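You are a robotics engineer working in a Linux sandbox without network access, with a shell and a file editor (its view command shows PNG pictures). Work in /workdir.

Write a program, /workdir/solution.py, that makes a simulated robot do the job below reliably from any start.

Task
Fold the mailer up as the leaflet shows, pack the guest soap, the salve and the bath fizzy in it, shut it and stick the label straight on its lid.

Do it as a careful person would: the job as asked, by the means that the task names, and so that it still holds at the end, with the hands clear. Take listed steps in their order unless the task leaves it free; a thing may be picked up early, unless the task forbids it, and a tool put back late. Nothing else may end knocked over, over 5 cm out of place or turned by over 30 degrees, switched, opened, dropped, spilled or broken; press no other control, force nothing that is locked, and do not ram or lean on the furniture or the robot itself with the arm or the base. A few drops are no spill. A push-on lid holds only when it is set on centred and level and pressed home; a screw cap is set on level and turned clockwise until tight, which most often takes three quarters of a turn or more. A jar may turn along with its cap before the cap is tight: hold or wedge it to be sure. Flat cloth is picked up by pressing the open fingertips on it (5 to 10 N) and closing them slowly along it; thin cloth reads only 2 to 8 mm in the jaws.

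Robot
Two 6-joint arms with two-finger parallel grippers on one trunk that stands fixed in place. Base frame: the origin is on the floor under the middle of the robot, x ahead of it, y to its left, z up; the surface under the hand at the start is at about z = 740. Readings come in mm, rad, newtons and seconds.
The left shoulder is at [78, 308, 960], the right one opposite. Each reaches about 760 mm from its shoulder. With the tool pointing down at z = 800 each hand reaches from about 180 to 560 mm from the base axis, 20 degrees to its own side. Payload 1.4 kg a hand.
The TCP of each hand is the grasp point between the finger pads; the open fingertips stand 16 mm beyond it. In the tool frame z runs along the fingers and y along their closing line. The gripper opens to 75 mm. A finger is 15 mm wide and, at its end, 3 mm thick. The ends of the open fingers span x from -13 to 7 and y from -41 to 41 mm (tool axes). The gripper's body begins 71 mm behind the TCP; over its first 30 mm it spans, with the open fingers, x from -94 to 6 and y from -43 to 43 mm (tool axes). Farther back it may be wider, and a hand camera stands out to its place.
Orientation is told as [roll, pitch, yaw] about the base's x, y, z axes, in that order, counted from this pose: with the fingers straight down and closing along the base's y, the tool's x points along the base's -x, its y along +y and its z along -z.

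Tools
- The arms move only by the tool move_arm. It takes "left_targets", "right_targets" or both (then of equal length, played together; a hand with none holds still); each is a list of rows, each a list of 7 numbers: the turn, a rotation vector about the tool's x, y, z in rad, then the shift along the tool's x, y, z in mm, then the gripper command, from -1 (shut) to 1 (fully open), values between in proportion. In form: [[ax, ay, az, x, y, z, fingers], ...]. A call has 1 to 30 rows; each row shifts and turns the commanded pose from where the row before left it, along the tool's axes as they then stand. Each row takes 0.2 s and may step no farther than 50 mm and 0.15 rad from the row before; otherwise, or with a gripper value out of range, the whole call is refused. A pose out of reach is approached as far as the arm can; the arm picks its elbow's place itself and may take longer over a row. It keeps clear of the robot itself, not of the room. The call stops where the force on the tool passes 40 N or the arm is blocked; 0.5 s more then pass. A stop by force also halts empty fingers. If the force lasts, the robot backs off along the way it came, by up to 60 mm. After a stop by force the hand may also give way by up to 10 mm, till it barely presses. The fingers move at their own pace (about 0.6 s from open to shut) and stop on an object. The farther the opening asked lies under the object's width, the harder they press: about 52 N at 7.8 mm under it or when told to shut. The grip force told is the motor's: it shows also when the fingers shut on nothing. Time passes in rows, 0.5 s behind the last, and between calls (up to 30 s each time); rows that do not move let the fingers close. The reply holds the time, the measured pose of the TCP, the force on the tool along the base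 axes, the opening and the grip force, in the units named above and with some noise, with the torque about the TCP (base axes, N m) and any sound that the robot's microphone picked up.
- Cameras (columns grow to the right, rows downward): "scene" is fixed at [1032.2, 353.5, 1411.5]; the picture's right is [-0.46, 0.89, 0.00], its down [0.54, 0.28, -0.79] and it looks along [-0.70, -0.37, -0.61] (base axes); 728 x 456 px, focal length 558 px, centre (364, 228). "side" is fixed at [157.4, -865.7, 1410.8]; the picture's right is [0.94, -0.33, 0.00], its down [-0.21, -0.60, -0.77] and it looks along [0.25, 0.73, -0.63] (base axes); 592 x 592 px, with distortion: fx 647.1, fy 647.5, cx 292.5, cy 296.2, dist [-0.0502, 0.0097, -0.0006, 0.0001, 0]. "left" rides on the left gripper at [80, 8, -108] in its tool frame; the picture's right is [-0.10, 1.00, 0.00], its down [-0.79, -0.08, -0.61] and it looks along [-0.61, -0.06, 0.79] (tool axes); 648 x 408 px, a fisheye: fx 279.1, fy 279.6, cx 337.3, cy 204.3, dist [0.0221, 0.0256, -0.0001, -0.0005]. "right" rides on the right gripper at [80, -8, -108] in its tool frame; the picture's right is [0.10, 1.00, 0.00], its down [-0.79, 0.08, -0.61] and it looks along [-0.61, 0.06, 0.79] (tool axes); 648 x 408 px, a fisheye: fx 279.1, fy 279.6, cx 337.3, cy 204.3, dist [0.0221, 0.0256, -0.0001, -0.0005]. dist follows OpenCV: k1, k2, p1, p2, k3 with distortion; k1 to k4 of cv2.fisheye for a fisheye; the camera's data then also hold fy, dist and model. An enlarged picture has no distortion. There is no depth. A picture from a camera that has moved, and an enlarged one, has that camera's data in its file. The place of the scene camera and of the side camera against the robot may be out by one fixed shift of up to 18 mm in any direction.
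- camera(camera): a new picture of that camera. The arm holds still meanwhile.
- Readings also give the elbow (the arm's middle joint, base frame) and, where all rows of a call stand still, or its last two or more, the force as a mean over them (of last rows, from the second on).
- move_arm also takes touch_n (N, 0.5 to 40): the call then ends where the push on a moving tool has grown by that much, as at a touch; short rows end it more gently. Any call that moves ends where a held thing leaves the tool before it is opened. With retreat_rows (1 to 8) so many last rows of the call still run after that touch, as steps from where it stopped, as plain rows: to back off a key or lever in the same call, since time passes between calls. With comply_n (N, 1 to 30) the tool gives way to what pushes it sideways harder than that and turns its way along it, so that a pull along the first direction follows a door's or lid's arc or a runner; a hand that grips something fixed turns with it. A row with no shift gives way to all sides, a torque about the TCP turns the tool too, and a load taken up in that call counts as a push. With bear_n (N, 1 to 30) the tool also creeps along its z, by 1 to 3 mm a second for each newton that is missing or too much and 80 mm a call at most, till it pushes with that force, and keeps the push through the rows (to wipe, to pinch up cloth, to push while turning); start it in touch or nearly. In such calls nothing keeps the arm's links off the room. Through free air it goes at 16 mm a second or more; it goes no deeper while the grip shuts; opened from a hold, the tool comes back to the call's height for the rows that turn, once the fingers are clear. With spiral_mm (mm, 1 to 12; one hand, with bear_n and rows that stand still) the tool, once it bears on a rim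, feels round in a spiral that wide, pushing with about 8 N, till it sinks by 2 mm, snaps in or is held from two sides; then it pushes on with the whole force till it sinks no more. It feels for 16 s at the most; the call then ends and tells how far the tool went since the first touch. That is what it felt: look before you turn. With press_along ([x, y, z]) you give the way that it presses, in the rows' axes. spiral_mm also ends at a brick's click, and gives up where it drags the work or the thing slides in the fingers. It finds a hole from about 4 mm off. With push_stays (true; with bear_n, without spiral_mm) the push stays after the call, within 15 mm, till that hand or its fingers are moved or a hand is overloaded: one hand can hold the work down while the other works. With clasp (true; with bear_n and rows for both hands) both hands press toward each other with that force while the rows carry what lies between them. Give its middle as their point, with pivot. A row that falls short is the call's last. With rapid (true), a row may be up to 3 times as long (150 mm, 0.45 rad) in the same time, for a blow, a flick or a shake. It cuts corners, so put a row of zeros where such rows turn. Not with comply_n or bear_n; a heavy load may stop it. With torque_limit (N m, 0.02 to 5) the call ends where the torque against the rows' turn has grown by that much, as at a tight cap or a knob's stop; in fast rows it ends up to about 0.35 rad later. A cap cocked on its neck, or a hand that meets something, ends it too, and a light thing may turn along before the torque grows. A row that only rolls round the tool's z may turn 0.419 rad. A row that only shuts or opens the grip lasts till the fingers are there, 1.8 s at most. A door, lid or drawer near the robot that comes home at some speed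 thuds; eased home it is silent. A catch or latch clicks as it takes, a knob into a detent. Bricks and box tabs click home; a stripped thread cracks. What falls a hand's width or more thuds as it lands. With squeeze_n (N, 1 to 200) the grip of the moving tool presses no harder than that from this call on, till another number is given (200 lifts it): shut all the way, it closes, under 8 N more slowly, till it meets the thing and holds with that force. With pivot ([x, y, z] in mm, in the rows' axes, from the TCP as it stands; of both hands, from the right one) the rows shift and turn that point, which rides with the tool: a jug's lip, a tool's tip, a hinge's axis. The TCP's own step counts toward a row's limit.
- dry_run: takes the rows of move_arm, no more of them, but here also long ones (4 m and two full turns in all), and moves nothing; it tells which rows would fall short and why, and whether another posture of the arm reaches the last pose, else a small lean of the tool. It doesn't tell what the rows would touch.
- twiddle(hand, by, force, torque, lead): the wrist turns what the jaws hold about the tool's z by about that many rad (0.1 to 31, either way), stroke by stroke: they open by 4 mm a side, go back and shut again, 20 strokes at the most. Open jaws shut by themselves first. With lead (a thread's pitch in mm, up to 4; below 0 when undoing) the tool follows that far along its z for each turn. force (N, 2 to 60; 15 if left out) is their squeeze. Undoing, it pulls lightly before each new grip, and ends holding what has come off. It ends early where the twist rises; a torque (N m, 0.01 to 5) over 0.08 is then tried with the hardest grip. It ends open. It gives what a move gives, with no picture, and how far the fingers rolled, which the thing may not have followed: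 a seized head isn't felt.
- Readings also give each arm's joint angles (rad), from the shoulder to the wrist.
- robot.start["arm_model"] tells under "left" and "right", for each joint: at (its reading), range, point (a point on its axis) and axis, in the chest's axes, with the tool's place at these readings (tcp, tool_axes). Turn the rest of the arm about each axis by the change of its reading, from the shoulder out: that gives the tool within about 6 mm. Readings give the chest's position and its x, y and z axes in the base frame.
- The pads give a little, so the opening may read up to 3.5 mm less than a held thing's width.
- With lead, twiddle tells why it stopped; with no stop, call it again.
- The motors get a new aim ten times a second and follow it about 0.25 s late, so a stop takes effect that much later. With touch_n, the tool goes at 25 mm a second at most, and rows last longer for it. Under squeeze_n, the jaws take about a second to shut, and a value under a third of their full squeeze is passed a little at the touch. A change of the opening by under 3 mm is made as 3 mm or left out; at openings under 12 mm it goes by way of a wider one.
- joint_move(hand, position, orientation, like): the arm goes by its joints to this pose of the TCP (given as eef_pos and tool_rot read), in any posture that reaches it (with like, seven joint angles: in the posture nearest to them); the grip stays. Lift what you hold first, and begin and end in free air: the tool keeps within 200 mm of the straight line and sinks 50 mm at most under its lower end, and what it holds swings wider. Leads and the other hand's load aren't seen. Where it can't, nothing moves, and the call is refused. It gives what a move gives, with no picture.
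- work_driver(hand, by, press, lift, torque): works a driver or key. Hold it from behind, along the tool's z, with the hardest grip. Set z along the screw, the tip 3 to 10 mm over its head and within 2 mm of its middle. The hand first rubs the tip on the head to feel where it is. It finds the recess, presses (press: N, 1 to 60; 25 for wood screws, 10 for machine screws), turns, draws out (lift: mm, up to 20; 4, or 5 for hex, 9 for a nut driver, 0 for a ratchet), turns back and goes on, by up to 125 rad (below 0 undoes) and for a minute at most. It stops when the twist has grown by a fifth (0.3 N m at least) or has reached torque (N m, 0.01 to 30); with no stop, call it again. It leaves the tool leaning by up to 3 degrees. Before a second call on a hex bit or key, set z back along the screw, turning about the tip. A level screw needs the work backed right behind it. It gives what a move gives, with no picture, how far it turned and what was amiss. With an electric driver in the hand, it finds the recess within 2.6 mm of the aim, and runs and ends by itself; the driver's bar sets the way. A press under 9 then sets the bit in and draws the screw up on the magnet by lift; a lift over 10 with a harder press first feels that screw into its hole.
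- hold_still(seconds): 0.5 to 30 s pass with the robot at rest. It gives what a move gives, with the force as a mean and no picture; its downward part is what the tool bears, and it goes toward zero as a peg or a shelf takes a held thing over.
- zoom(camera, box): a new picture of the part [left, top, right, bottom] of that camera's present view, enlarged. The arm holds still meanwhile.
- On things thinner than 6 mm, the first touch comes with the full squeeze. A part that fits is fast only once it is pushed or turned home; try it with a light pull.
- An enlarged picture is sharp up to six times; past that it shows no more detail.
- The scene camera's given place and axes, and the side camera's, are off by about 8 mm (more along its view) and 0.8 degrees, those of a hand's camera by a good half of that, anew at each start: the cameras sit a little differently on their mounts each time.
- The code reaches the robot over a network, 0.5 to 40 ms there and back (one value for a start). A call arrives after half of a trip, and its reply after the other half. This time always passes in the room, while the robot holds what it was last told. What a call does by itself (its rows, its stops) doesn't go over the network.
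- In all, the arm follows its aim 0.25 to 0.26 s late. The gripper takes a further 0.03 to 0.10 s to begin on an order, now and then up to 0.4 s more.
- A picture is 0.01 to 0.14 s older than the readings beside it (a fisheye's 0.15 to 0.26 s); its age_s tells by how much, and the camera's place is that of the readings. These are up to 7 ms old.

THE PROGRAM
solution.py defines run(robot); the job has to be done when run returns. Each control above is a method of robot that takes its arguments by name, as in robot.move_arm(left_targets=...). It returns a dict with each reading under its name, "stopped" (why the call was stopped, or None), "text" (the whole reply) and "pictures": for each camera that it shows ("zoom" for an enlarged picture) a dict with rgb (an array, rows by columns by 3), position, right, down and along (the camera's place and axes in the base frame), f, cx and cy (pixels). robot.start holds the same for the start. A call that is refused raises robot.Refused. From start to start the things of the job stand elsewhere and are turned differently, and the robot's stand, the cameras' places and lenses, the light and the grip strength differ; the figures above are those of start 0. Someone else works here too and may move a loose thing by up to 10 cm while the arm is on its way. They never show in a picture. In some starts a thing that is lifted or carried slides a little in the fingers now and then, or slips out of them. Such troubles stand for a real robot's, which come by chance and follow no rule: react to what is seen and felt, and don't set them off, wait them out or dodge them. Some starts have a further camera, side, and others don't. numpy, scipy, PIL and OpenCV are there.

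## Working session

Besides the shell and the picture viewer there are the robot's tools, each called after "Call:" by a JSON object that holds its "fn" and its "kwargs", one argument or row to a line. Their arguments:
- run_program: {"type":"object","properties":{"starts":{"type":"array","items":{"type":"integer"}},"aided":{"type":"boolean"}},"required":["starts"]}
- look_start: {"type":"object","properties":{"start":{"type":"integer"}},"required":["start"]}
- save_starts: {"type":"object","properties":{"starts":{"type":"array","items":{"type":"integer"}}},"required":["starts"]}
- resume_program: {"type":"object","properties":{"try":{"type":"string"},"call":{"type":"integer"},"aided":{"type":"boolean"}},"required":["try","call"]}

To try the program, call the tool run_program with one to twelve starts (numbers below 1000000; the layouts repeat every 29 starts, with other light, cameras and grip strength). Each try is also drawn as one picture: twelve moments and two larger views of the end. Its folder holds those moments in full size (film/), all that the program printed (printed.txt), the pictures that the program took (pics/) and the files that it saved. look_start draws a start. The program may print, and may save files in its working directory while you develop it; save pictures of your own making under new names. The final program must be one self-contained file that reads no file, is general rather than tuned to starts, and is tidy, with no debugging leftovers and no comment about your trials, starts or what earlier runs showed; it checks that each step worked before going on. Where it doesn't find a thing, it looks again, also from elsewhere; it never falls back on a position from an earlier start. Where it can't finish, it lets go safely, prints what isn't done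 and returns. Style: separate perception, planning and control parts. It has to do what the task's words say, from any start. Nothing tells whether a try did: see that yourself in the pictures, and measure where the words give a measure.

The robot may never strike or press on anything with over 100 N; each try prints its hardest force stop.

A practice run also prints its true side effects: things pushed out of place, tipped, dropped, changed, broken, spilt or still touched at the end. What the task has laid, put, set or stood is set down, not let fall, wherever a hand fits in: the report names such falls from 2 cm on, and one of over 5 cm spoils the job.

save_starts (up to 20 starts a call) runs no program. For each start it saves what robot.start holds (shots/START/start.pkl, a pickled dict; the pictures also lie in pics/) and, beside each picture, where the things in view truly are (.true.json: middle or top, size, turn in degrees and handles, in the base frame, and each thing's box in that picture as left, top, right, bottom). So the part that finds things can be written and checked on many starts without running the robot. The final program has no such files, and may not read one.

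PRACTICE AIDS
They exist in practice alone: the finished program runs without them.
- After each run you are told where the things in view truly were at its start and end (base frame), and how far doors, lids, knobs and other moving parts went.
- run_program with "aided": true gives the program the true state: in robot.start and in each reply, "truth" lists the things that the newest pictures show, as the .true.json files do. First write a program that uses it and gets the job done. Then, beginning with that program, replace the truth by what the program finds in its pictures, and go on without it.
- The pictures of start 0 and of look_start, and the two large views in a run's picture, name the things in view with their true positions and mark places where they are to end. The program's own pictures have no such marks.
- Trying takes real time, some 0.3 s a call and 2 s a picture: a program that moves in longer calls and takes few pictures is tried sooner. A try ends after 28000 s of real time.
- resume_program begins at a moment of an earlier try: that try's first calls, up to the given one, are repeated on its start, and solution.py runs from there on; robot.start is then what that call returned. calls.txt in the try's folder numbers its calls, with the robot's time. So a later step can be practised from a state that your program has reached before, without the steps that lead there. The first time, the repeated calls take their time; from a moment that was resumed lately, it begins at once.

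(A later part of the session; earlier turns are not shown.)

View /workdir/tmp/m.png

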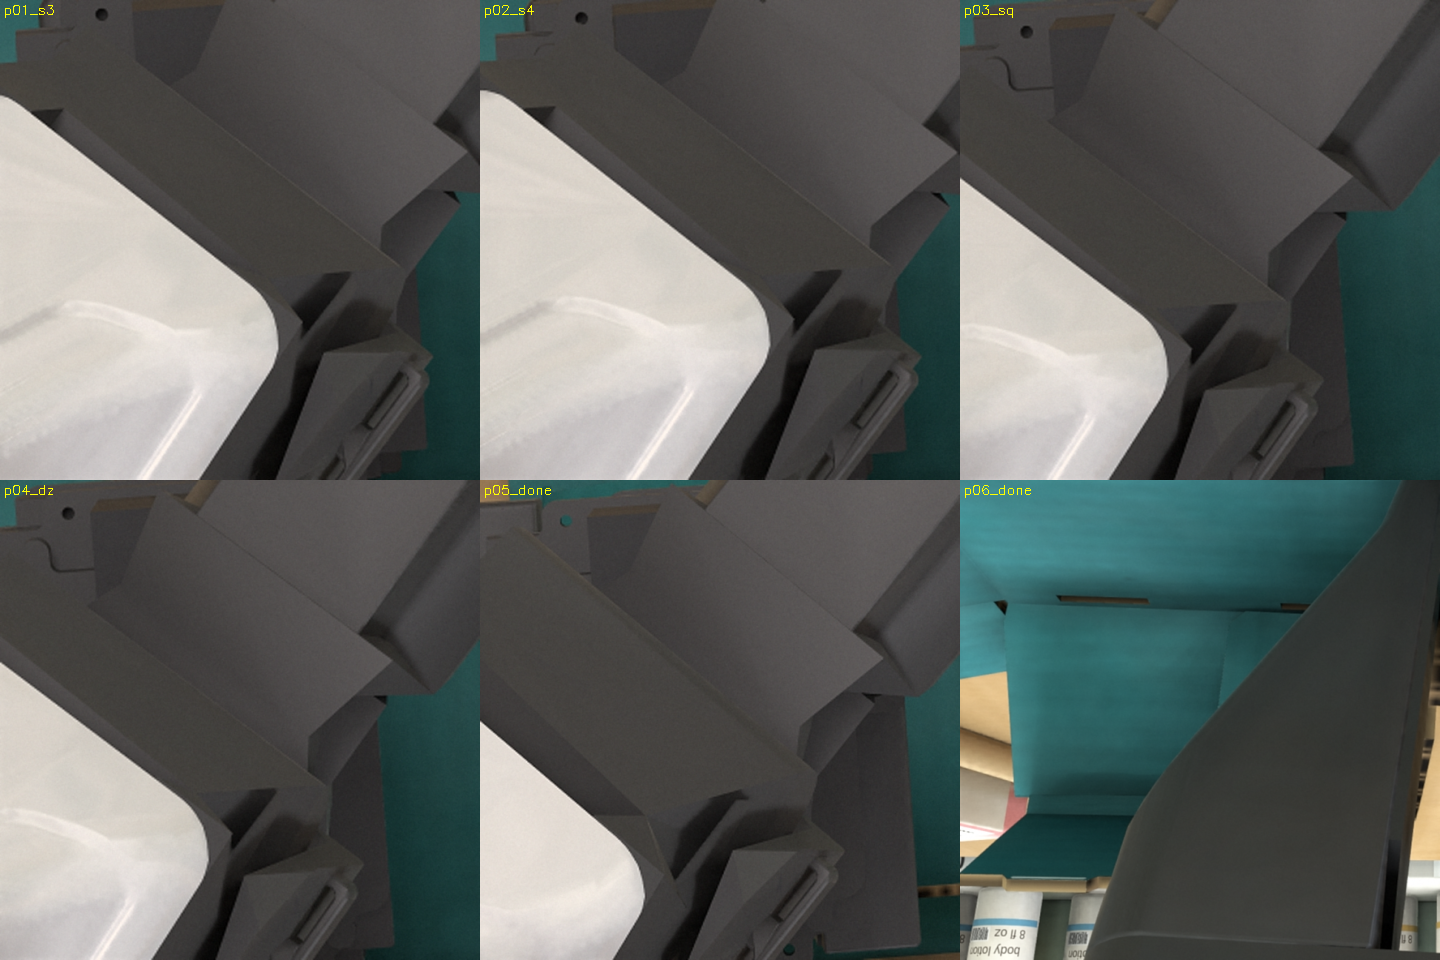

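```bash
cd /workdir && cat > exp/e28.py <<'E'
Job.observe=true_observe
def run(robot):
    job=begin(robot); rig=job.rig
    def lead(outer, bend, lean, opening, reach=34):
        return Waypoint(apply(inner_wall(outer, bend), (162 + reach, -18, 0)), -90, (lean, -21), opening, finger=-RIGHTWARD)
    close(job,'near','right',(-91,-36,4),22)
    w=lead(90,180,0,0,42).but((4,0,0))
    job.go('left',[w]*3); status(job,'sq',['left']); close(job,'sq','right',(-91,-36,4),22); close(job,'sq','right',(-91,-45,55),20); close(job,'sq','left',(-95,-54,58),10); close(job,'sq','scene',(-95,54,32),35)
    for t in rig.robot.truth:
        if 'left' in t['name'] or 'front wall' in t['name'] or t['name']=='mailer': say({k:v for k,v in t.items() if k not in('box',)})
    job.go('right',[holding_front(100)]); status(job,'100',['left'])
    job.go('left',[w.but(opening=12)]*3); status(job,'12',['left']); close(job,'12','scene',(-95,54,32),35)
E
python3 build.py exp/e28.py runs/044_start3/ck_near.pkl
```

```text
resume at call 161
```

Call:
{"fn": "resume_program", "kwargs": {
  "try": "044_start3",
  "call": 161,
  "aided": true
}}

```text
start 3: the program ran to its end; ended at 280 s after 9 calls; force stops 0; side effects: wj mailer front is still touched; wj mailer left side is still touched; wj mailer left inner is still touched; picture: runs/045_start3/film.png
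truly, at the start (base frame, mm): mailer middle [417.0, -44.0, 741.0], turned -102.0 degrees; guest soap middle [525.0, 282.0, 757.0], turned 115.0 degrees; mailer inside top [420.0, -45.0, 743.0], turned -102.0 degrees; salve middle [602.0, 278.0, 756.0], turned 107.0 degrees; bath fizzy middle [620.0, 357.0, 756.0], turned -68.0 degrees; label middle [502.0, -438.0, 815.0], turned -72.0 degrees; body wash bottle middle [249.0, 667.0, 1155.0], turned 3.0 degrees; body wash bottle middle [368.0, 668.0, 1155.0], turned -3.0 degrees; body lotion bottle middle [249.0, 666.0, 842.0], turned 0.0 degrees; body wash bottle middle [309.0, 713.0, 1155.0], turned -1.0 degrees; body lotion bottle middle [132.0, 661.0, 842.0], turned 1.0 degrees; body lotion bottle middle [367.0, 664.0, 842.0], turned 1.0 degrees; body lotion bottle middle [310.0, 706.0, 842.0], turned 7.0 degrees; body wash bottle middle [426.0, 713.0, 1155.0], turned 7.0 degrees; body wash bottle middle [485.0, 672.0, 1155.0], turned 0.0 degrees; body lotion bottle middle [74.0, 706.0, 842.0], turned 5.0 degrees
truly, at the end (base frame, mm): mailer middle [386.0, -21.0, 742.0], turned -89.0 degrees; guest soap middle [525.0, 282.0, 757.0], turned 115.0 degrees; mailer inside top [390.0, -21.0, 744.0], turned -89.0 degrees; salve middle [602.0, 278.0, 756.0], turned 107.0 degrees; bath fizzy middle [620.0, 357.0, 756.0], turned -68.0 degrees; label middle [502.0, -438.0, 815.0], turned -72.0 degrees; mailer left front ear middle [353.0, 74.0, 770.0], turned to 89.6 degrees (shut 90.0, open 0.0); mailer left outer wall middle [384.0, 78.0, 771.0], turned to 90.1 degrees (shut 90.0, open 0.0); mailer left inner wall middle [384.0, 70.0, 775.0], turned to 112.9 degrees (shut 90.0, open 0.0); mailer left wall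 top middle [384.0, 74.0, 802.0], turned to 63.9 degrees (shut 90.0, open 0.0); mailer right front ear middle [333.0, -142.0, 770.0], turned to 0.2 degrees (shut 90.0, open 0.0); mailer front wall middle [331.0, -22.0, 772.0], turned to 91.5 degrees (shut 90.0, open 0.0); mailer right outer wall middle [389.0, -148.0, 743.0], turned to 0.7 degrees (shut 90.0, open 0.0); mailer right wall top middle [390.0, -180.0, 743.0], turned to 1.2 degrees (shut 90.0, open 0.0); mailer left back ear middle [467.0, 101.0, 747.0], turned to 0.1 degrees (shut 90.0, open 0.0); mailer right inner wall middle [390.0, -212.0, 744.0], turned to 0.0 degrees (shut 90.0, open 0.0)
truly, parts that move: mailer left inner wall turns from 90 (shut) to 0 (open) degrees: 6.7 at the start, 6.7 to 114.6 on the way, 112.9 at the end; mailer right front ear turns from 90 (shut) to 0 (open) degrees: 0.2 at the start, 0.2 to 0.2 on the way, 0.2 at the end; mailer front wall turns from 90 (shut) to 0 (open) degrees: 91.7 at the start, 91.4 to 92.1 on the way, 91.5 at the end; mailer left wall top turns from 90 (shut) to 0 (open) degrees: 4.9 at the start, 4.9 to 70.7 on the way, 63.9 at the end; mailer right outer wall turns from 90 (shut) to 0 (open) degrees: 0.8 at the start, 0.7 to 0.8 on the way, 0.7 at the end; mailer left outer wall turns from 90 (shut) to 0 (open) degrees: 49.6 at the start, 49.5 to 90.4 on the way, 90.1 at the end; mailer left front ear turns from 90 (shut) to 0 (open) degrees: 87.9 at the start, 87.9 to 89.9 on the way, 89.6 at the end; mailer right wall top turns from 90 (shut) to 0 (open) degrees: 1.2 at the start, 1.2 to 1.2 on the way, 1.2 at the end
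```

```bash
cd /workdir && ./last.sh 3 500
```

```text
runs/045_start3 11:09
sq L[-91.1 -12.4  18.7] F[5. 2. 4.] g8.4 | lfe=90 li=115 lo=90 lt=65 front=92 ro=1 rt=1 | box [379. -29. 742. -89.   0.]
{'name': 'mailer', 'centre': [379.0, -29.0, 742.0], 'size': [196.0, 113.0, 3.0], 'yaw': -89.0, 'tilt': 0, 'foot_top_z': [740.0, 744.0]}
{'name': 'mailer left front ear', 'centre': [347.0, 66.0, 769.0], 'handles': [[366.0, 66.0, 764.0]], 'moves': 'turns', 'axis': [-0.03, -0.01, -1.0], 'pivot': [322.0, 66.0, 771.0], 'now': 89.6, 'shut_open': [90.0, 0.0]}
{'name': 'mailer left inner wall', 'centre': [377.0, 63.0, 774.0], 'handles': [[377.0, 63.0, 753.0]], 'moves': 'turns', 'axis': [1.0, 0.01, 0.0], 'pivot': [377.0, 64.0, 802.0], 'now': 114.6, 'shut_open': [90.0, 0.0]}
{'name': 'mailer left outer wall', 'centre': [377.0, 70.0, 771.0], 'moves': 'turns', 'axis': [1.0, 0.01, 0.0], 'pivot': [377.0, 70.0, 741.0], 'now': 90.1, 'shut_open': [90.0, 0.0]}
{'name': 'mailer left wall top', 'centre': [377.0, 67.0, 801.0], 'moves': 'turns', 'axis': [1.0, 0.01, 0.0], 'pivot': [377.0, 70.0, 799.0], 'now': 65.4, 'shut_open': [90.0, 0.0]}
{'name': 'mailer front wall', 'centre': [323.0, -29.0, 771.0], 'moves': 'turns', 'axis': [-0.01, 1.0, -0.01], 'pivot': [322.0, -29.0, 742.0], 'now': 91.5, 'shut_open': [90.0, 0.0]}
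{'name': 'mailer left back ear', 'centre': [461.0, 92.0, 747.0], 'handles': [[456.0, 112.0, 746.0]], 'moves': 'turns', 'axis': [0.98, 0.01, 0.21], 'pivot': [463.0, 67.0, 748.0], 'now': 0.1, 'shut_open': [90.0, 0.0]}
100 L[-94.8 -10.5  19.1] F[1. 4. 3.] g8.4 | lfe=90 li=114 lo=90 lt=66 front=92 ro=1 rt=1 | box [384. -22. 742. -88.   0.]
12 L[-95.5 -13.6  17.5] F[ 3.  3. -1.] g12.6 | lfe=90 lo=90 li=113 lt=64 front=92 ro=1 rt=1 | box [386. -21. 742. -89.   1.]
```

View /workdir/tmp/m.png

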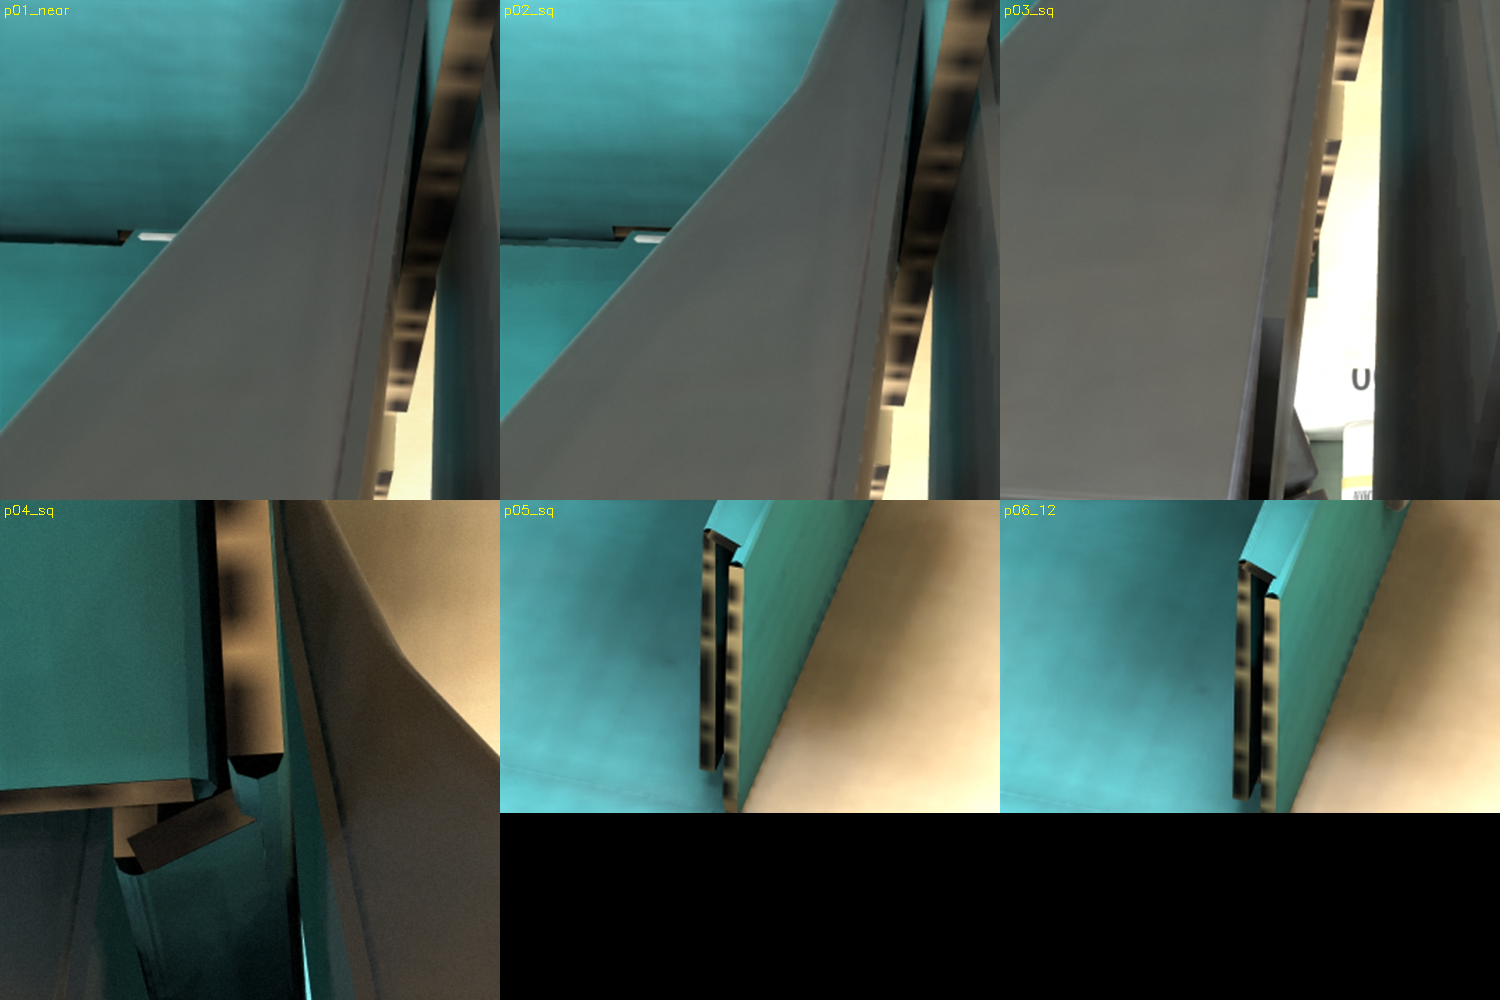

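```bash
cd /workdir && cat > exp/e28.py <<'E'
Job.observe=true_observe
def run(robot):
    job=begin(robot); rig=job.rig
    def lead(outer, bend, lean, opening, reach=34):
        return Waypoint(apply(inner_wall(outer, bend), (162 + reach, -18, 0)), -90, (lean, -21), opening, finger=-RIGHTWARD)
    job.go('right',[holding_front(87)]); job.observe()
    st=roll_wing(); job.do('left',st[:7]); status(job,'a',['left'])
    for i,w in enumerate([lead(89,120,20,40),lead(90,140,10,31,36),lead(90,160,0,21,40),lead(90,168,-3,16,42),lead(90,174,-4,12.5,43)]):
        stop=job.go('left',[w],20); status(job,str(i),['left'])
    close(job,'near','right',(-91,-36,4),22); close(job,'near','left',(-95,-54,58),10); close(job,'near','scene',(-95,54,32),35)
    checkpoint(job,'near')
    w=lead(90,180,0,0,42).but((4,0,0))
    job.go('left',[w]*3); status(job,'sq',['left']); close(job,'sq','right',(-91,-36,4),22); close(job,'sq','left',(-95,-54,58),10)
    h=job.here('left').but(opening=45); job.go('left',[h]*4); status(job,'open',['left']); job.go('left',[h.but((0,-30,90))]); job.mark('done'); close(job,'done','scene',(-90,0,30),60)
    checkpoint(job,'done')
E
python3 build.py exp/e28.py runs/043_start3/ck_raised.pkl
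```

```text
resume at call 151
```

Call:
{"fn": "resume_program", "kwargs": {
  "try": "043_start3",
  "call": 151,
  "aided": true
}}

```text
start 3: the program ran to its end; ended at 284 s after 20 calls; force stops 0; side effects: wj mailer front is still touched; picture: runs/046_start3/film.png
truly, at the start (base frame, mm): mailer middle [417.0, -44.0, 741.0], turned -102.0 degrees; guest soap middle [525.0, 282.0, 757.0], turned 115.0 degrees; mailer inside top [420.0, -45.0, 743.0], turned -102.0 degrees; salve middle [602.0, 278.0, 756.0], turned 107.0 degrees; bath fizzy middle [620.0, 357.0, 756.0], turned -68.0 degrees; label middle [502.0, -438.0, 815.0], turned -72.0 degrees; body wash bottle middle [249.0, 667.0, 1155.0], turned 3.0 degrees; body wash bottle middle [368.0, 668.0, 1155.0], turned -3.0 degrees; body lotion bottle middle [249.0, 666.0, 842.0], turned 0.0 degrees; body wash bottle middle [309.0, 713.0, 1155.0], turned -1.0 degrees; body lotion bottle middle [132.0, 661.0, 842.0], turned 1.0 degrees; body lotion bottle middle [367.0, 664.0, 842.0], turned 1.0 degrees; body lotion bottle middle [310.0, 706.0, 842.0], turned 7.0 degrees; body wash bottle middle [426.0, 713.0, 1155.0], turned 7.0 degrees; body wash bottle middle [485.0, 672.0, 1155.0], turned 0.0 degrees; body lotion bottle middle [74.0, 706.0, 842.0], turned 5.0 degrees
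truly, at the end (base frame, mm): mailer middle [379.0, -19.0, 742.0], turned -89.0 degrees; guest soap middle [525.0, 282.0, 757.0], turned 115.0 degrees; mailer inside top [383.0, -19.0, 743.0], turned -89.0 degrees; salve middle [602.0, 278.0, 756.0], turned 107.0 degrees; bath fizzy middle [620.0, 357.0, 756.0], turned -68.0 degrees; label middle [502.0, -438.0, 815.0], turned -72.0 degrees; mailer right front ear middle [323.0, -140.0, 769.0], turned to 0.2 degrees (shut 90.0, open 0.0); mailer front wall middle [320.0, -20.0, 770.0], turned to 85.7 degrees (shut 90.0, open 0.0); mailer left inner wall middle [376.0, 89.0, 808.0], turned to 44.4 degrees (shut 90.0, open 0.0); mailer left front ear middle [343.0, 78.0, 771.0], turned to 83.4 degrees (shut 90.0, open 0.0); mailer left wall top middle [376.0, 115.0, 791.0], turned to 53.9 degrees (shut 90.0, open 0.0); mailer right outer wall middle [381.0, -146.0, 742.0], turned to 0.7 degrees (shut 90.0, open 0.0); mailer left outer wall middle [376.0, 98.0, 765.0], turned to 51.9 degrees (shut 90.0, open 0.0); mailer right wall top middle [382.0, -178.0, 742.0], turned to 1.2 degrees (shut 90.0, open 0.0); mailer right inner wall middle [383.0, -210.0, 743.0], turned to 0.0 degrees (shut 90.0, open 0.0); mailer right back ear middle [465.0, -137.0, 748.0], turned to 1.3 degrees (shut 90.0, open 0.0)
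truly, parts that move: mailer left inner wall turns from 90 (shut) to 0 (open) degrees: 6.7 at the start, 6.7 to 92.2 on the way, 44.4 at the end; mailer right front ear turns from 90 (shut) to 0 (open) degrees: 0.2 at the start, 0.2 to 0.2 on the way, 0.2 at the end; mailer front wall turns from 90 (shut) to 0 (open) degrees: 91.7 at the start, 85.4 to 91.7 on the way, 85.7 at the end; mailer left wall top turns from 90 (shut) to 0 (open) degrees: 4.9 at the start, 4.9 to 98.2 on the way, 53.9 at the end; mailer right outer wall turns from 90 (shut) to 0 (open) degrees: 0.8 at the start, 0.7 to 0.8 on the way, 0.7 at the end; mailer left outer wall turns from 90 (shut) to 0 (open) degrees: 49.6 at the start, 49.5 to 90.7 on the way, 51.9 at the end; mailer left front ear turns from 90 (shut) to 0 (open) degrees: 87.9 at the start, 83.2 to 93.4 on the way, 83.4 at the end; mailer right wall top turns from 90 (shut) to 0 (open) degrees: 1.2 at the start, 1.2 to 1.2 on the way, 1.2 at the end
```

```bash
cd /workdir && ./last.sh 3 400
```

```text
runs/046_start3 11:12
observe [378. -16. 742. -89.   0.] {}
a L[-85.6 -13.9  49.1] F[-4. -2.  4.] g48.2 | lt=83 lfe=91 lo=90 li=16 front=86 ro=1 rt=1 | box [379. -17. 742. -89.   0.]
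0 L[-79.3 -13.4  43.3] F[-2. -3.  4.] g40.0 | lt=97 lfe=90 li=16 lo=90 front=86 ro=1 rt=1 back=12 | box [379. -17. 742. -89.   0.]
1 L[-81.3 -12.7  34.6] F[-4. -2.  4.] g31.1 | lfe=90 lt=98 li=41 lo=90 front=86 ro=1 rt=1 back=12 | box [379. -18. 742. -89.   0.]
2 L[-85.6 -12.2  29.1] F[-4. -4. 14.] g21.0 | lfe=90 li=61 lt=98 lo=90 front=86 ro=1 rt=1 back=12 | box [379. -18. 742. -89.   0.]
3 L[-85.  -12.1  27.7] F[-9. -3. 24.] g19.9 | lfe=93 li=67 lo=91 lt=93 front=86 ro=1 rt=1 back=12 | box [379. -19. 741. -89.   0.]
4 L[-85.6 -12.5  26.6] F[-7. -4. 28.] g19.9 | lfe=93 li=68 lo=91 lt=92 front=86 ro=1 rt=1 back=12 | box [379. -19. 741. -89.   0.]
CHECKPOINT near call 164
sq L[-89.3 -11.9  26.3] F[-3. -3. 28.] g15.1 | lfe=90 li=92 lo=90 lt=76 front=86 ro=1 rt=1 back=12 | box [379. -19. 742. -89.   0.]
open L[-91.9 -14.6  18.8] F[ 0. -0.  4.] g45.1 | lfe=89 lo=88 li=77 lt=81 front=86 ro=1 rt=1 | box [379. -19. 742. -89.   0.]
done t283 #169 L[-94.1 -47.5 104.9] F[-1.  1. -4.] g44.8 R[ 55.  -58.5  38.7] F[ 1. -2.  0.] g2.5 | front=86 li=44 lfe=83 lt=54 ro=1 lo=52 rt=1 rbe=1 | box [379. -19. 742. -89.   0.]
CHECKPOINT done call 171
```

View /workdir/tmp/m.png

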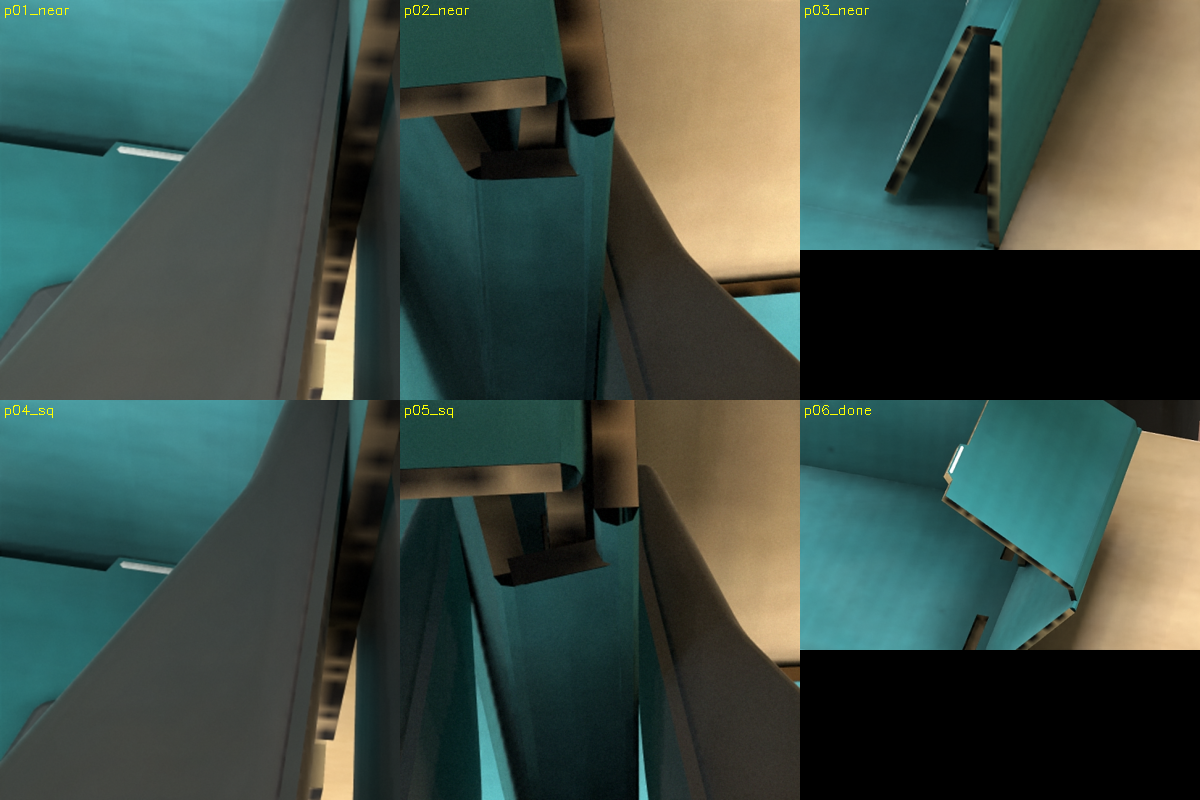

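```bash
cd /workdir
sed -i 's/(156.5, -57.7), (156.5, 57.7)/(156, -57.7), (156, 57.7)/; s/("top", "{} outer", 156.5, .*/("top", "{} outer", 156, [(156, -54), (163, -54), (163, 54), (156, 54)]),/; s/("inner", "{} top", 162, .*/("inner", "{} top", 163, [(163, -54), (218.5, -50.5), (218.5, 50.5), (163, 54)]),/' src/10_mailer.py
cat > exp/e28.py <<'E'
Job.observe=true_observe
def run(robot):
    job=begin(robot); rig=job.rig
    def lead(outer, bend, lean, opening, reach=34):
        return Waypoint(apply(inner_wall(outer, bend), (162 + reach, -18, 0)), -90, (lean, -21), opening, finger=-RIGHTWARD)
    job.go('right',[holding_front(87)]); job.observe()
    st=roll_wing(); job.do('left',st[:7]+[lead(89,120,20,40),lead(90,140,10,31,36)]); status(job,'a',['left'])
    for i,w in enumerate([Waypoint((x,-18,z),-90,(l,-21),g) for x,z,l,g in ((87,30,4,24),(91,30,2,18),(92.5,30,0,14.5),(94,30,0,11),(94,27,0,11),(94,23,0,11))]):
        stop=job.go('left',[w],20); status(job,str(i),['left'])
    close(job,'near','right',(-91,-36,4),22)
    h=job.here('left').but(opening=45); job.go('left',[h]*4); status(job,'open',['left']); job.go('left',[h.but((0,-30,90))]); job.mark('done'); close(job,'done','scene',(-90,0,30),60)
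    job.leave_front_wall('right'); job.mark('done'); close(job,'done','scene',(-90,0,30),60)
    checkpoint(job,'done')
E
python3 build.py exp/e28.py runs/043_start3/ck_raised.pkl
```

```text
resume at call 151
```

Call:
{"fn": "resume_program", "kwargs": {
  "try": "043_start3",
  "call": 151,
  "aided": true
}}

```text
start 3: the program ran to its end; ended at 285 s after 17 calls; force stops 0; side effects: none; picture: runs/047_start3/film.png
truly, at the start (base frame, mm): mailer middle [417.0, -44.0, 741.0], turned -102.0 degrees; guest soap middle [525.0, 282.0, 757.0], turned 115.0 degrees; mailer inside top [420.0, -45.0, 743.0], turned -102.0 degrees; salve middle [602.0, 278.0, 756.0], turned 107.0 degrees; bath fizzy middle [620.0, 357.0, 756.0], turned -68.0 degrees; label middle [502.0, -438.0, 815.0], turned -72.0 degrees; body wash bottle middle [249.0, 667.0, 1155.0], turned 3.0 degrees; body wash bottle middle [368.0, 668.0, 1155.0], turned -3.0 degrees; body lotion bottle middle [249.0, 666.0, 842.0], turned 0.0 degrees; body wash bottle middle [309.0, 713.0, 1155.0], turned -1.0 degrees; body lotion bottle middle [132.0, 661.0, 842.0], turned 1.0 degrees; body lotion bottle middle [367.0, 664.0, 842.0], turned 1.0 degrees; body lotion bottle middle [310.0, 706.0, 842.0], turned 7.0 degrees; body wash bottle middle [426.0, 713.0, 1155.0], turned 7.0 degrees; body wash bottle middle [485.0, 672.0, 1155.0], turned 0.0 degrees; body lotion bottle middle [74.0, 706.0, 842.0], turned 5.0 degrees
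truly, at the end (base frame, mm): mailer middle [389.0, -14.0, 755.0], turned -88.0 degrees; guest soap middle [525.0, 282.0, 757.0], turned 115.0 degrees; mailer inside top [394.0, -14.0, 755.0], turned -88.0 degrees; salve middle [602.0, 278.0, 756.0], turned 107.0 degrees; bath fizzy middle [620.0, 357.0, 756.0], turned -68.0 degrees; label middle [502.0, -438.0, 815.0], turned -72.0 degrees; mailer right front ear middle [328.0, -136.0, 793.0], turned to 0.2 degrees (shut 90.0, open 0.0); mailer left front ear middle [343.0, 83.0, 803.0], turned to 83.2 degrees (shut 90.0, open 0.0); mailer front wall middle [323.0, -16.0, 794.0], turned to 53.8 degrees (shut 90.0, open 0.0); mailer left inner wall middle [402.0, 97.0, 822.0], turned to 36.8 degrees (shut 90.0, open 0.0); mailer left wall top middle [396.0, 120.0, 802.0], turned to 55.0 degrees (shut 90.0, open 0.0); mailer right outer wall middle [393.0, -141.0, 755.0], turned to 0.6 degrees (shut 90.0, open 0.0); mailer left outer wall middle [391.0, 103.0, 777.0], turned to 51.2 degrees (shut 90.0, open 0.0); mailer right wall top middle [395.0, -173.0, 756.0], turned to 1.2 degrees (shut 90.0, open 0.0); mailer right inner wall middle [396.0, -205.0, 757.0], turned to 0.0 degrees (shut 90.0, open 0.0); mailer right back ear middle [476.0, -131.0, 742.0], turned to 1.3 degrees (shut 90.0, open 0.0)
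truly, parts that move: mailer left inner wall turns from 90 (shut) to 0 (open) degrees: 6.7 at the start, 6.7 to 70.6 on the way, 36.8 at the end; mailer right front ear turns from 90 (shut) to 0 (open) degrees: 0.2 at the start, 0.2 to 0.2 on the way, 0.2 at the end; mailer front wall turns from 90 (shut) to 0 (open) degrees: 91.7 at the start, 53.8 to 91.7 on the way, 53.8 at the end; mailer left wall top turns from 90 (shut) to 0 (open) degrees: 4.9 at the start, 4.9 to 98.2 on the way, 55 at the end; mailer right outer wall turns from 90 (shut) to 0 (open) degrees: 0.8 at the start, 0.6 to 0.8 on the way, 0.6 at the end; mailer left outer wall turns from 90 (shut) to 0 (open) degrees: 49.6 at the start, 49.5 to 90 on the way, 51.2 at the end; mailer left front ear turns from 90 (shut) to 0 (open) degrees: 87.9 at the start, 83.2 to 89.6 on the way, 83.2 at the end; mailer right wall top turns from 90 (shut) to 0 (open) degrees: 1.2 at the start, 1.2 to 1.2 on the way, 1.2 at the end
```

```bash
cd /workdir && ./last.sh 3 400
```

```text
runs/047_start3 11:14
observe [378. -16. 742. -89.   0.] {}
a L[-81.2 -13.4  34.5] F[-1. -0.  2.] g32.2 | lfe=90 lt=98 li=41 lo=90 front=86 ro=1 rt=1 back=12 | box [379. -18. 742. -89.   0.]
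0 L[-84.  -13.1  31.4] F[-2. -3.  4.] g24.4 | lfe=90 lt=98 li=55 lo=90 front=86 ro=1 rt=1 back=12 | box [379. -18. 742. -89.   0.]
1 L[-86.5 -14.2  31.3] F[-4. -1.  4.] g19.3 | lfe=89 lt=98 li=62 lo=89 front=86 ro=1 rt=1 back=12 | box [378. -18. 742. -89.   0.]
2 L[-86.3 -14.5  31.3] F[-5. -1.  3.] g18.5 | lfe=89 lt=96 li=66 lo=89 front=86 ro=1 rt=1 back=12 | box [378. -19. 741. -89.   0.]
3 L[-87.1 -14.4  31.2] F[-1.  2.  5.] g17.6 | lfe=89 lt=93 li=69 lo=89 front=86 ro=1 rt=1 back=12 | box [378. -19. 741. -89.   0.]
4 L[-87.2 -14.8  30.5] F[-3.  1. 15.] g17.6 | lfe=89 lt=93 li=70 lo=89 front=86 ro=1 rt=1 back=12 | box [377. -19. 742. -89.   0.]
5 L[-87.6 -14.5  29.6] F[-5. -4. 24.] g17.4 | lfe=89 lt=92 li=71 lo=89 front=86 ro=1 rt=1 back=12 | box [377. -19. 742. -89.   0.]
open L[-89.3 -16.1  23. ] F[1. 0. 3.] g45.4 | lfe=89 lo=89 li=61 lt=92 front=86 ro=1 rt=1 back=12 | box [377. -19. 742. -89.   0.]
done t282 #164 L[-92.9 -47.2 109.5] F[-0.  2. -3.] g45.4 R[ 54.7 -59.7  38.6] F[ 2. -1.  0.] g2.5 | front=86 li=37 lfe=84 lt=55 ro=1 lo=51 rt=1 rbe=1 | box [377. -18. 742. -89.   0.]
done t284 #166 L[-92.9 -47.2 109.5] F[ 0.  2. -2.] g45.4 R[ 68.6 -63.3  71.3] F[ 0.  0. -2.] g44.0 | lfe=83 front=54 li=37 lt=55 ro=1 lo=51 rt=1 rbe=1 | box [389. -14. 755. -88.  13.]
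CHECKPOINT done call 168
```

```bash
cd /workdir && cat > exp/e28.py <<'E'
Job.observe=true_observe
def run(robot):
    job=begin(robot); rig=job.rig
    def lead(outer, bend, lean, opening, reach=34):
        return Waypoint(apply(inner_wall(outer, bend), (163 + reach, -18, 0)), -90, (lean, -21), opening, finger=-RIGHTWARD)
    job.go('right',[holding_front(87)]); job.observe()
    st=roll_wing(); job.do('left',st[:7]+[lead(89,120,18,40),lead(90,140,5,33,37)]); status(job,'a',['left'])
    for i,w in enumerate([Waypoint((x,-18,z),-90,(l,-21),g,finger=-RIGHTWARD) for x,z,l,g in ((74,22,-5,29),(80,24,-2,22),(86,26,1,15),(90,26,2,9.8),(90,22,0,9.8),(90,17,0,9.8),(90,12,0,9.8))]):
        stop=job.go('left',[w],20); status(job,str(i),['left'])
    close(job,'near','right',(-91,-36,4),22)
    h=job.here('left').but((0,0,4),opening=45); job.go('left',[h]*4); status(job,'open',['left']); job.go('left',[h.but((0,-30,90))]); job.mark('done'); close(job,'done','scene',(-90,0,30),60)
    job.leave_front_wall('right'); job.mark('done'); close(job,'done','scene',(-90,0,30),60)
    checkpoint(job,'done')
E
python3 build.py exp/e28.py runs/043_start3/ck_raised.pkl
```

```text
resume at call 151
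```

Call:
{"fn": "resume_program", "kwargs": {
  "try": "043_start3",
  "call": 151,
  "aided": true
}}

```text
start 3: the program ran to its end; ended at 288 s after 18 calls; force stops 0; side effects: none; picture: runs/048_start3/film.png
truly, at the start (base frame, mm): mailer middle [417.0, -44.0, 741.0], turned -102.0 degrees; guest soap middle [525.0, 282.0, 757.0], turned 115.0 degrees; mailer inside top [420.0, -45.0, 743.0], turned -102.0 degrees; salve middle [602.0, 278.0, 756.0], turned 107.0 degrees; bath fizzy middle [620.0, 357.0, 756.0], turned -68.0 degrees; label middle [502.0, -438.0, 815.0], turned -72.0 degrees; body wash bottle middle [249.0, 667.0, 1155.0], turned 3.0 degrees; body wash bottle middle [368.0, 668.0, 1155.0], turned -3.0 degrees; body lotion bottle middle [249.0, 666.0, 842.0], turned 0.0 degrees; body wash bottle middle [309.0, 713.0, 1155.0], turned -1.0 degrees; body lotion bottle middle [132.0, 661.0, 842.0], turned 1.0 degrees; body lotion bottle middle [367.0, 664.0, 842.0], turned 1.0 degrees; body lotion bottle middle [310.0, 706.0, 842.0], turned 7.0 degrees; body wash bottle middle [426.0, 713.0, 1155.0], turned 7.0 degrees; body wash bottle middle [485.0, 672.0, 1155.0], turned 0.0 degrees; body lotion bottle middle [74.0, 706.0, 842.0], turned 5.0 degrees
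truly, at the end (base frame, mm): mailer middle [380.0, -14.0, 754.0], turned -89.0 degrees; guest soap middle [525.0, 282.0, 757.0], turned 115.0 degrees; mailer inside top [385.0, -14.0, 754.0], turned -89.0 degrees; salve middle [602.0, 278.0, 756.0], turned 107.0 degrees; bath fizzy middle [620.0, 357.0, 756.0], turned -68.0 degrees; label middle [502.0, -438.0, 815.0], turned -72.0 degrees; mailer right front ear middle [332.0, -135.0, 793.0], turned to 0.2 degrees (shut 90.0, open 0.0); mailer left front ear middle [352.0, 80.0, 789.0], turned to 89.5 degrees (shut 90.0, open 0.0); mailer front wall middle [330.0, -15.0, 794.0], turned to 86.4 degrees (shut 90.0, open 0.0); mailer left wall top middle [391.0, 82.0, 811.0], turned to 81.1 degrees (shut 90.0, open 0.0); mailer left inner wall middle [385.0, 78.0, 784.0], turned to 98.1 degrees (shut 90.0, open 0.0); mailer left outer wall middle [384.0, 85.0, 782.0], turned to 89.5 degrees (shut 90.0, open 0.0); mailer right outer wall middle [383.0, -142.0, 754.0], turned to 0.7 degrees (shut 90.0, open 0.0); mailer right wall top middle [384.0, -174.0, 755.0], turned to 1.2 degrees (shut 90.0, open 0.0); mailer right inner wall middle [385.0, -206.0, 756.0], turned to 0.0 degrees (shut 90.0, open 0.0); mailer right back ear middle [466.0, -132.0, 742.0], turned to 1.3 degrees (shut 90.0, open 0.0)
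truly, parts that move: mailer left inner wall turns from 90 (shut) to 0 (open) degrees: 6.7 at the start, 6.7 to 105.2 on the way, 98.1 at the end; mailer right front ear turns from 90 (shut) to 0 (open) degrees: 0.2 at the start, 0.2 to 0.2 on the way, 0.2 at the end; mailer front wall turns from 90 (shut) to 0 (open) degrees: 91.7 at the start, 86 to 91.7 on the way, 86.4 at the end; mailer left wall top turns from 90 (shut) to 0 (open) degrees: 4.9 at the start, 4.9 to 99.1 on the way, 81.1 at the end; mailer right outer wall turns from 90 (shut) to 0 (open) degrees: 0.8 at the start, 0.7 to 0.8 on the way, 0.7 at the end; mailer left outer wall turns from 90 (shut) to 0 (open) degrees: 49.6 at the start, 49.4 to 90.4 on the way, 89.5 at the end; mailer left front ear turns from 90 (shut) to 0 (open) degrees: 87.9 at the start, 83.2 to 90 on the way, 89.5 at the end; mailer right wall top turns from 90 (shut) to 0 (open) degrees: 1.2 at the start, 1.2 to 1.2 on the way, 1.2 at the end
```

```bash
cd /workdir && ./last.sh 3 400
```

```text
runs/048_start3 11:16
observe [378. -17. 742. -89.   0.] {}
a L[-81.4 -13.1  34.8] F[-4. -3.  4.] g33.3 | lfe=90 lt=99 li=38 lo=90 front=86 ro=1 rt=1 back=13 | box [378. -17. 742. -89.   0.]
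0 L[-85.1 -13.8  24.6] F[-4. -2.  3.] g28.8 | lfe=90 li=56 lo=90 lt=99 front=86 ro=1 rt=1 back=13 | box [378. -17. 742. -89.   0.]
   [157] stopped in row 1 (left hand): the held thing left the tool; the commanded pose is now the measured one
1 L[-87.4 -13.8  24.8] F[-1. -0.  0.] g22.4 | lfe=89 li=83 lo=89 lt=80 front=86 ro=1 rt=1 back=13 | box [378. -18. 742. -89.   0.]
   [158] stopped in row 2 (left hand): the held thing left the tool; the commanded pose is now the measured one
2 L[-91.7 -13.7  25.9] F[-0. -0. -0.] g13.4 | lfe=89 li=101 lo=89 lt=72 front=86 ro=1 rt=1 back=13 | box [378. -18. 742. -89.   0.]
   [159] stopped in row 2 (left hand): the held thing left the tool; the commanded pose is now the measured one
3 L[-94.4 -15.   25.6] F[ 2.  1. -2.] g10.1 | lfe=90 li=105 lo=90 lt=74 front=86 ro=1 rt=1 back=13 | box [377. -17. 742. -88.   0.]
   [160] heard: click, click
4 L[-93.7 -16.1  24.1] F[-3. -2.  2.] g9.8 | lfe=90 li=99 lo=90 lt=81 front=86 ro=1 rt=1 back=13 | box [377. -17. 742. -88.   0.]
5 L[-93.5 -16.1  19.1] F[ 1. -0.  4.] g10.1 | lfe=90 li=99 lo=90 lt=81 front=86 ro=1 rt=1 back=13 | box [377. -17. 742. -88.   0.]
6 L[-93.4 -16.4  14.2] F[-0.  1.  5.] g9.8 | lfe=90 lo=90 li=99 lt=81 front=86 ro=1 rt=1 back=13 | box [377. -17. 742. -88.   0.]
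open L[-95.2 -18.3  14.6] F[-1.  0. -2.] g44.8 | lfe=90 lo=90 li=98 lt=81 front=86 ro=1 rt=1 | box [377. -17. 742. -88.   0.]
done t286 #165 L[-94.1 -48.1 104.5] F[ 3.  5. -2.] g44.8 R[ 52.7 -59.3  38.8] F[ 0.  0. -0.] g2.5 | front=86 lt=81 lfe=90 ro=1 li=98 lo=90 rt=1 rbe=1 | box [377. -17. 742. -88.   0.]
done t287 #167 L[-94.1 -48.1 104.5] F[ 1.  2. -2.] g44.8 R[ 65.1 -61.8  72.9] F[-1. -1. -3.] g44.2 | lfe=90 front=86 lt=81 li=98 lo=90 ro=1 rt=1 rbe=1 | box [380. -14. 754. -89.  12.]
CHECKPOINT done call 169
```

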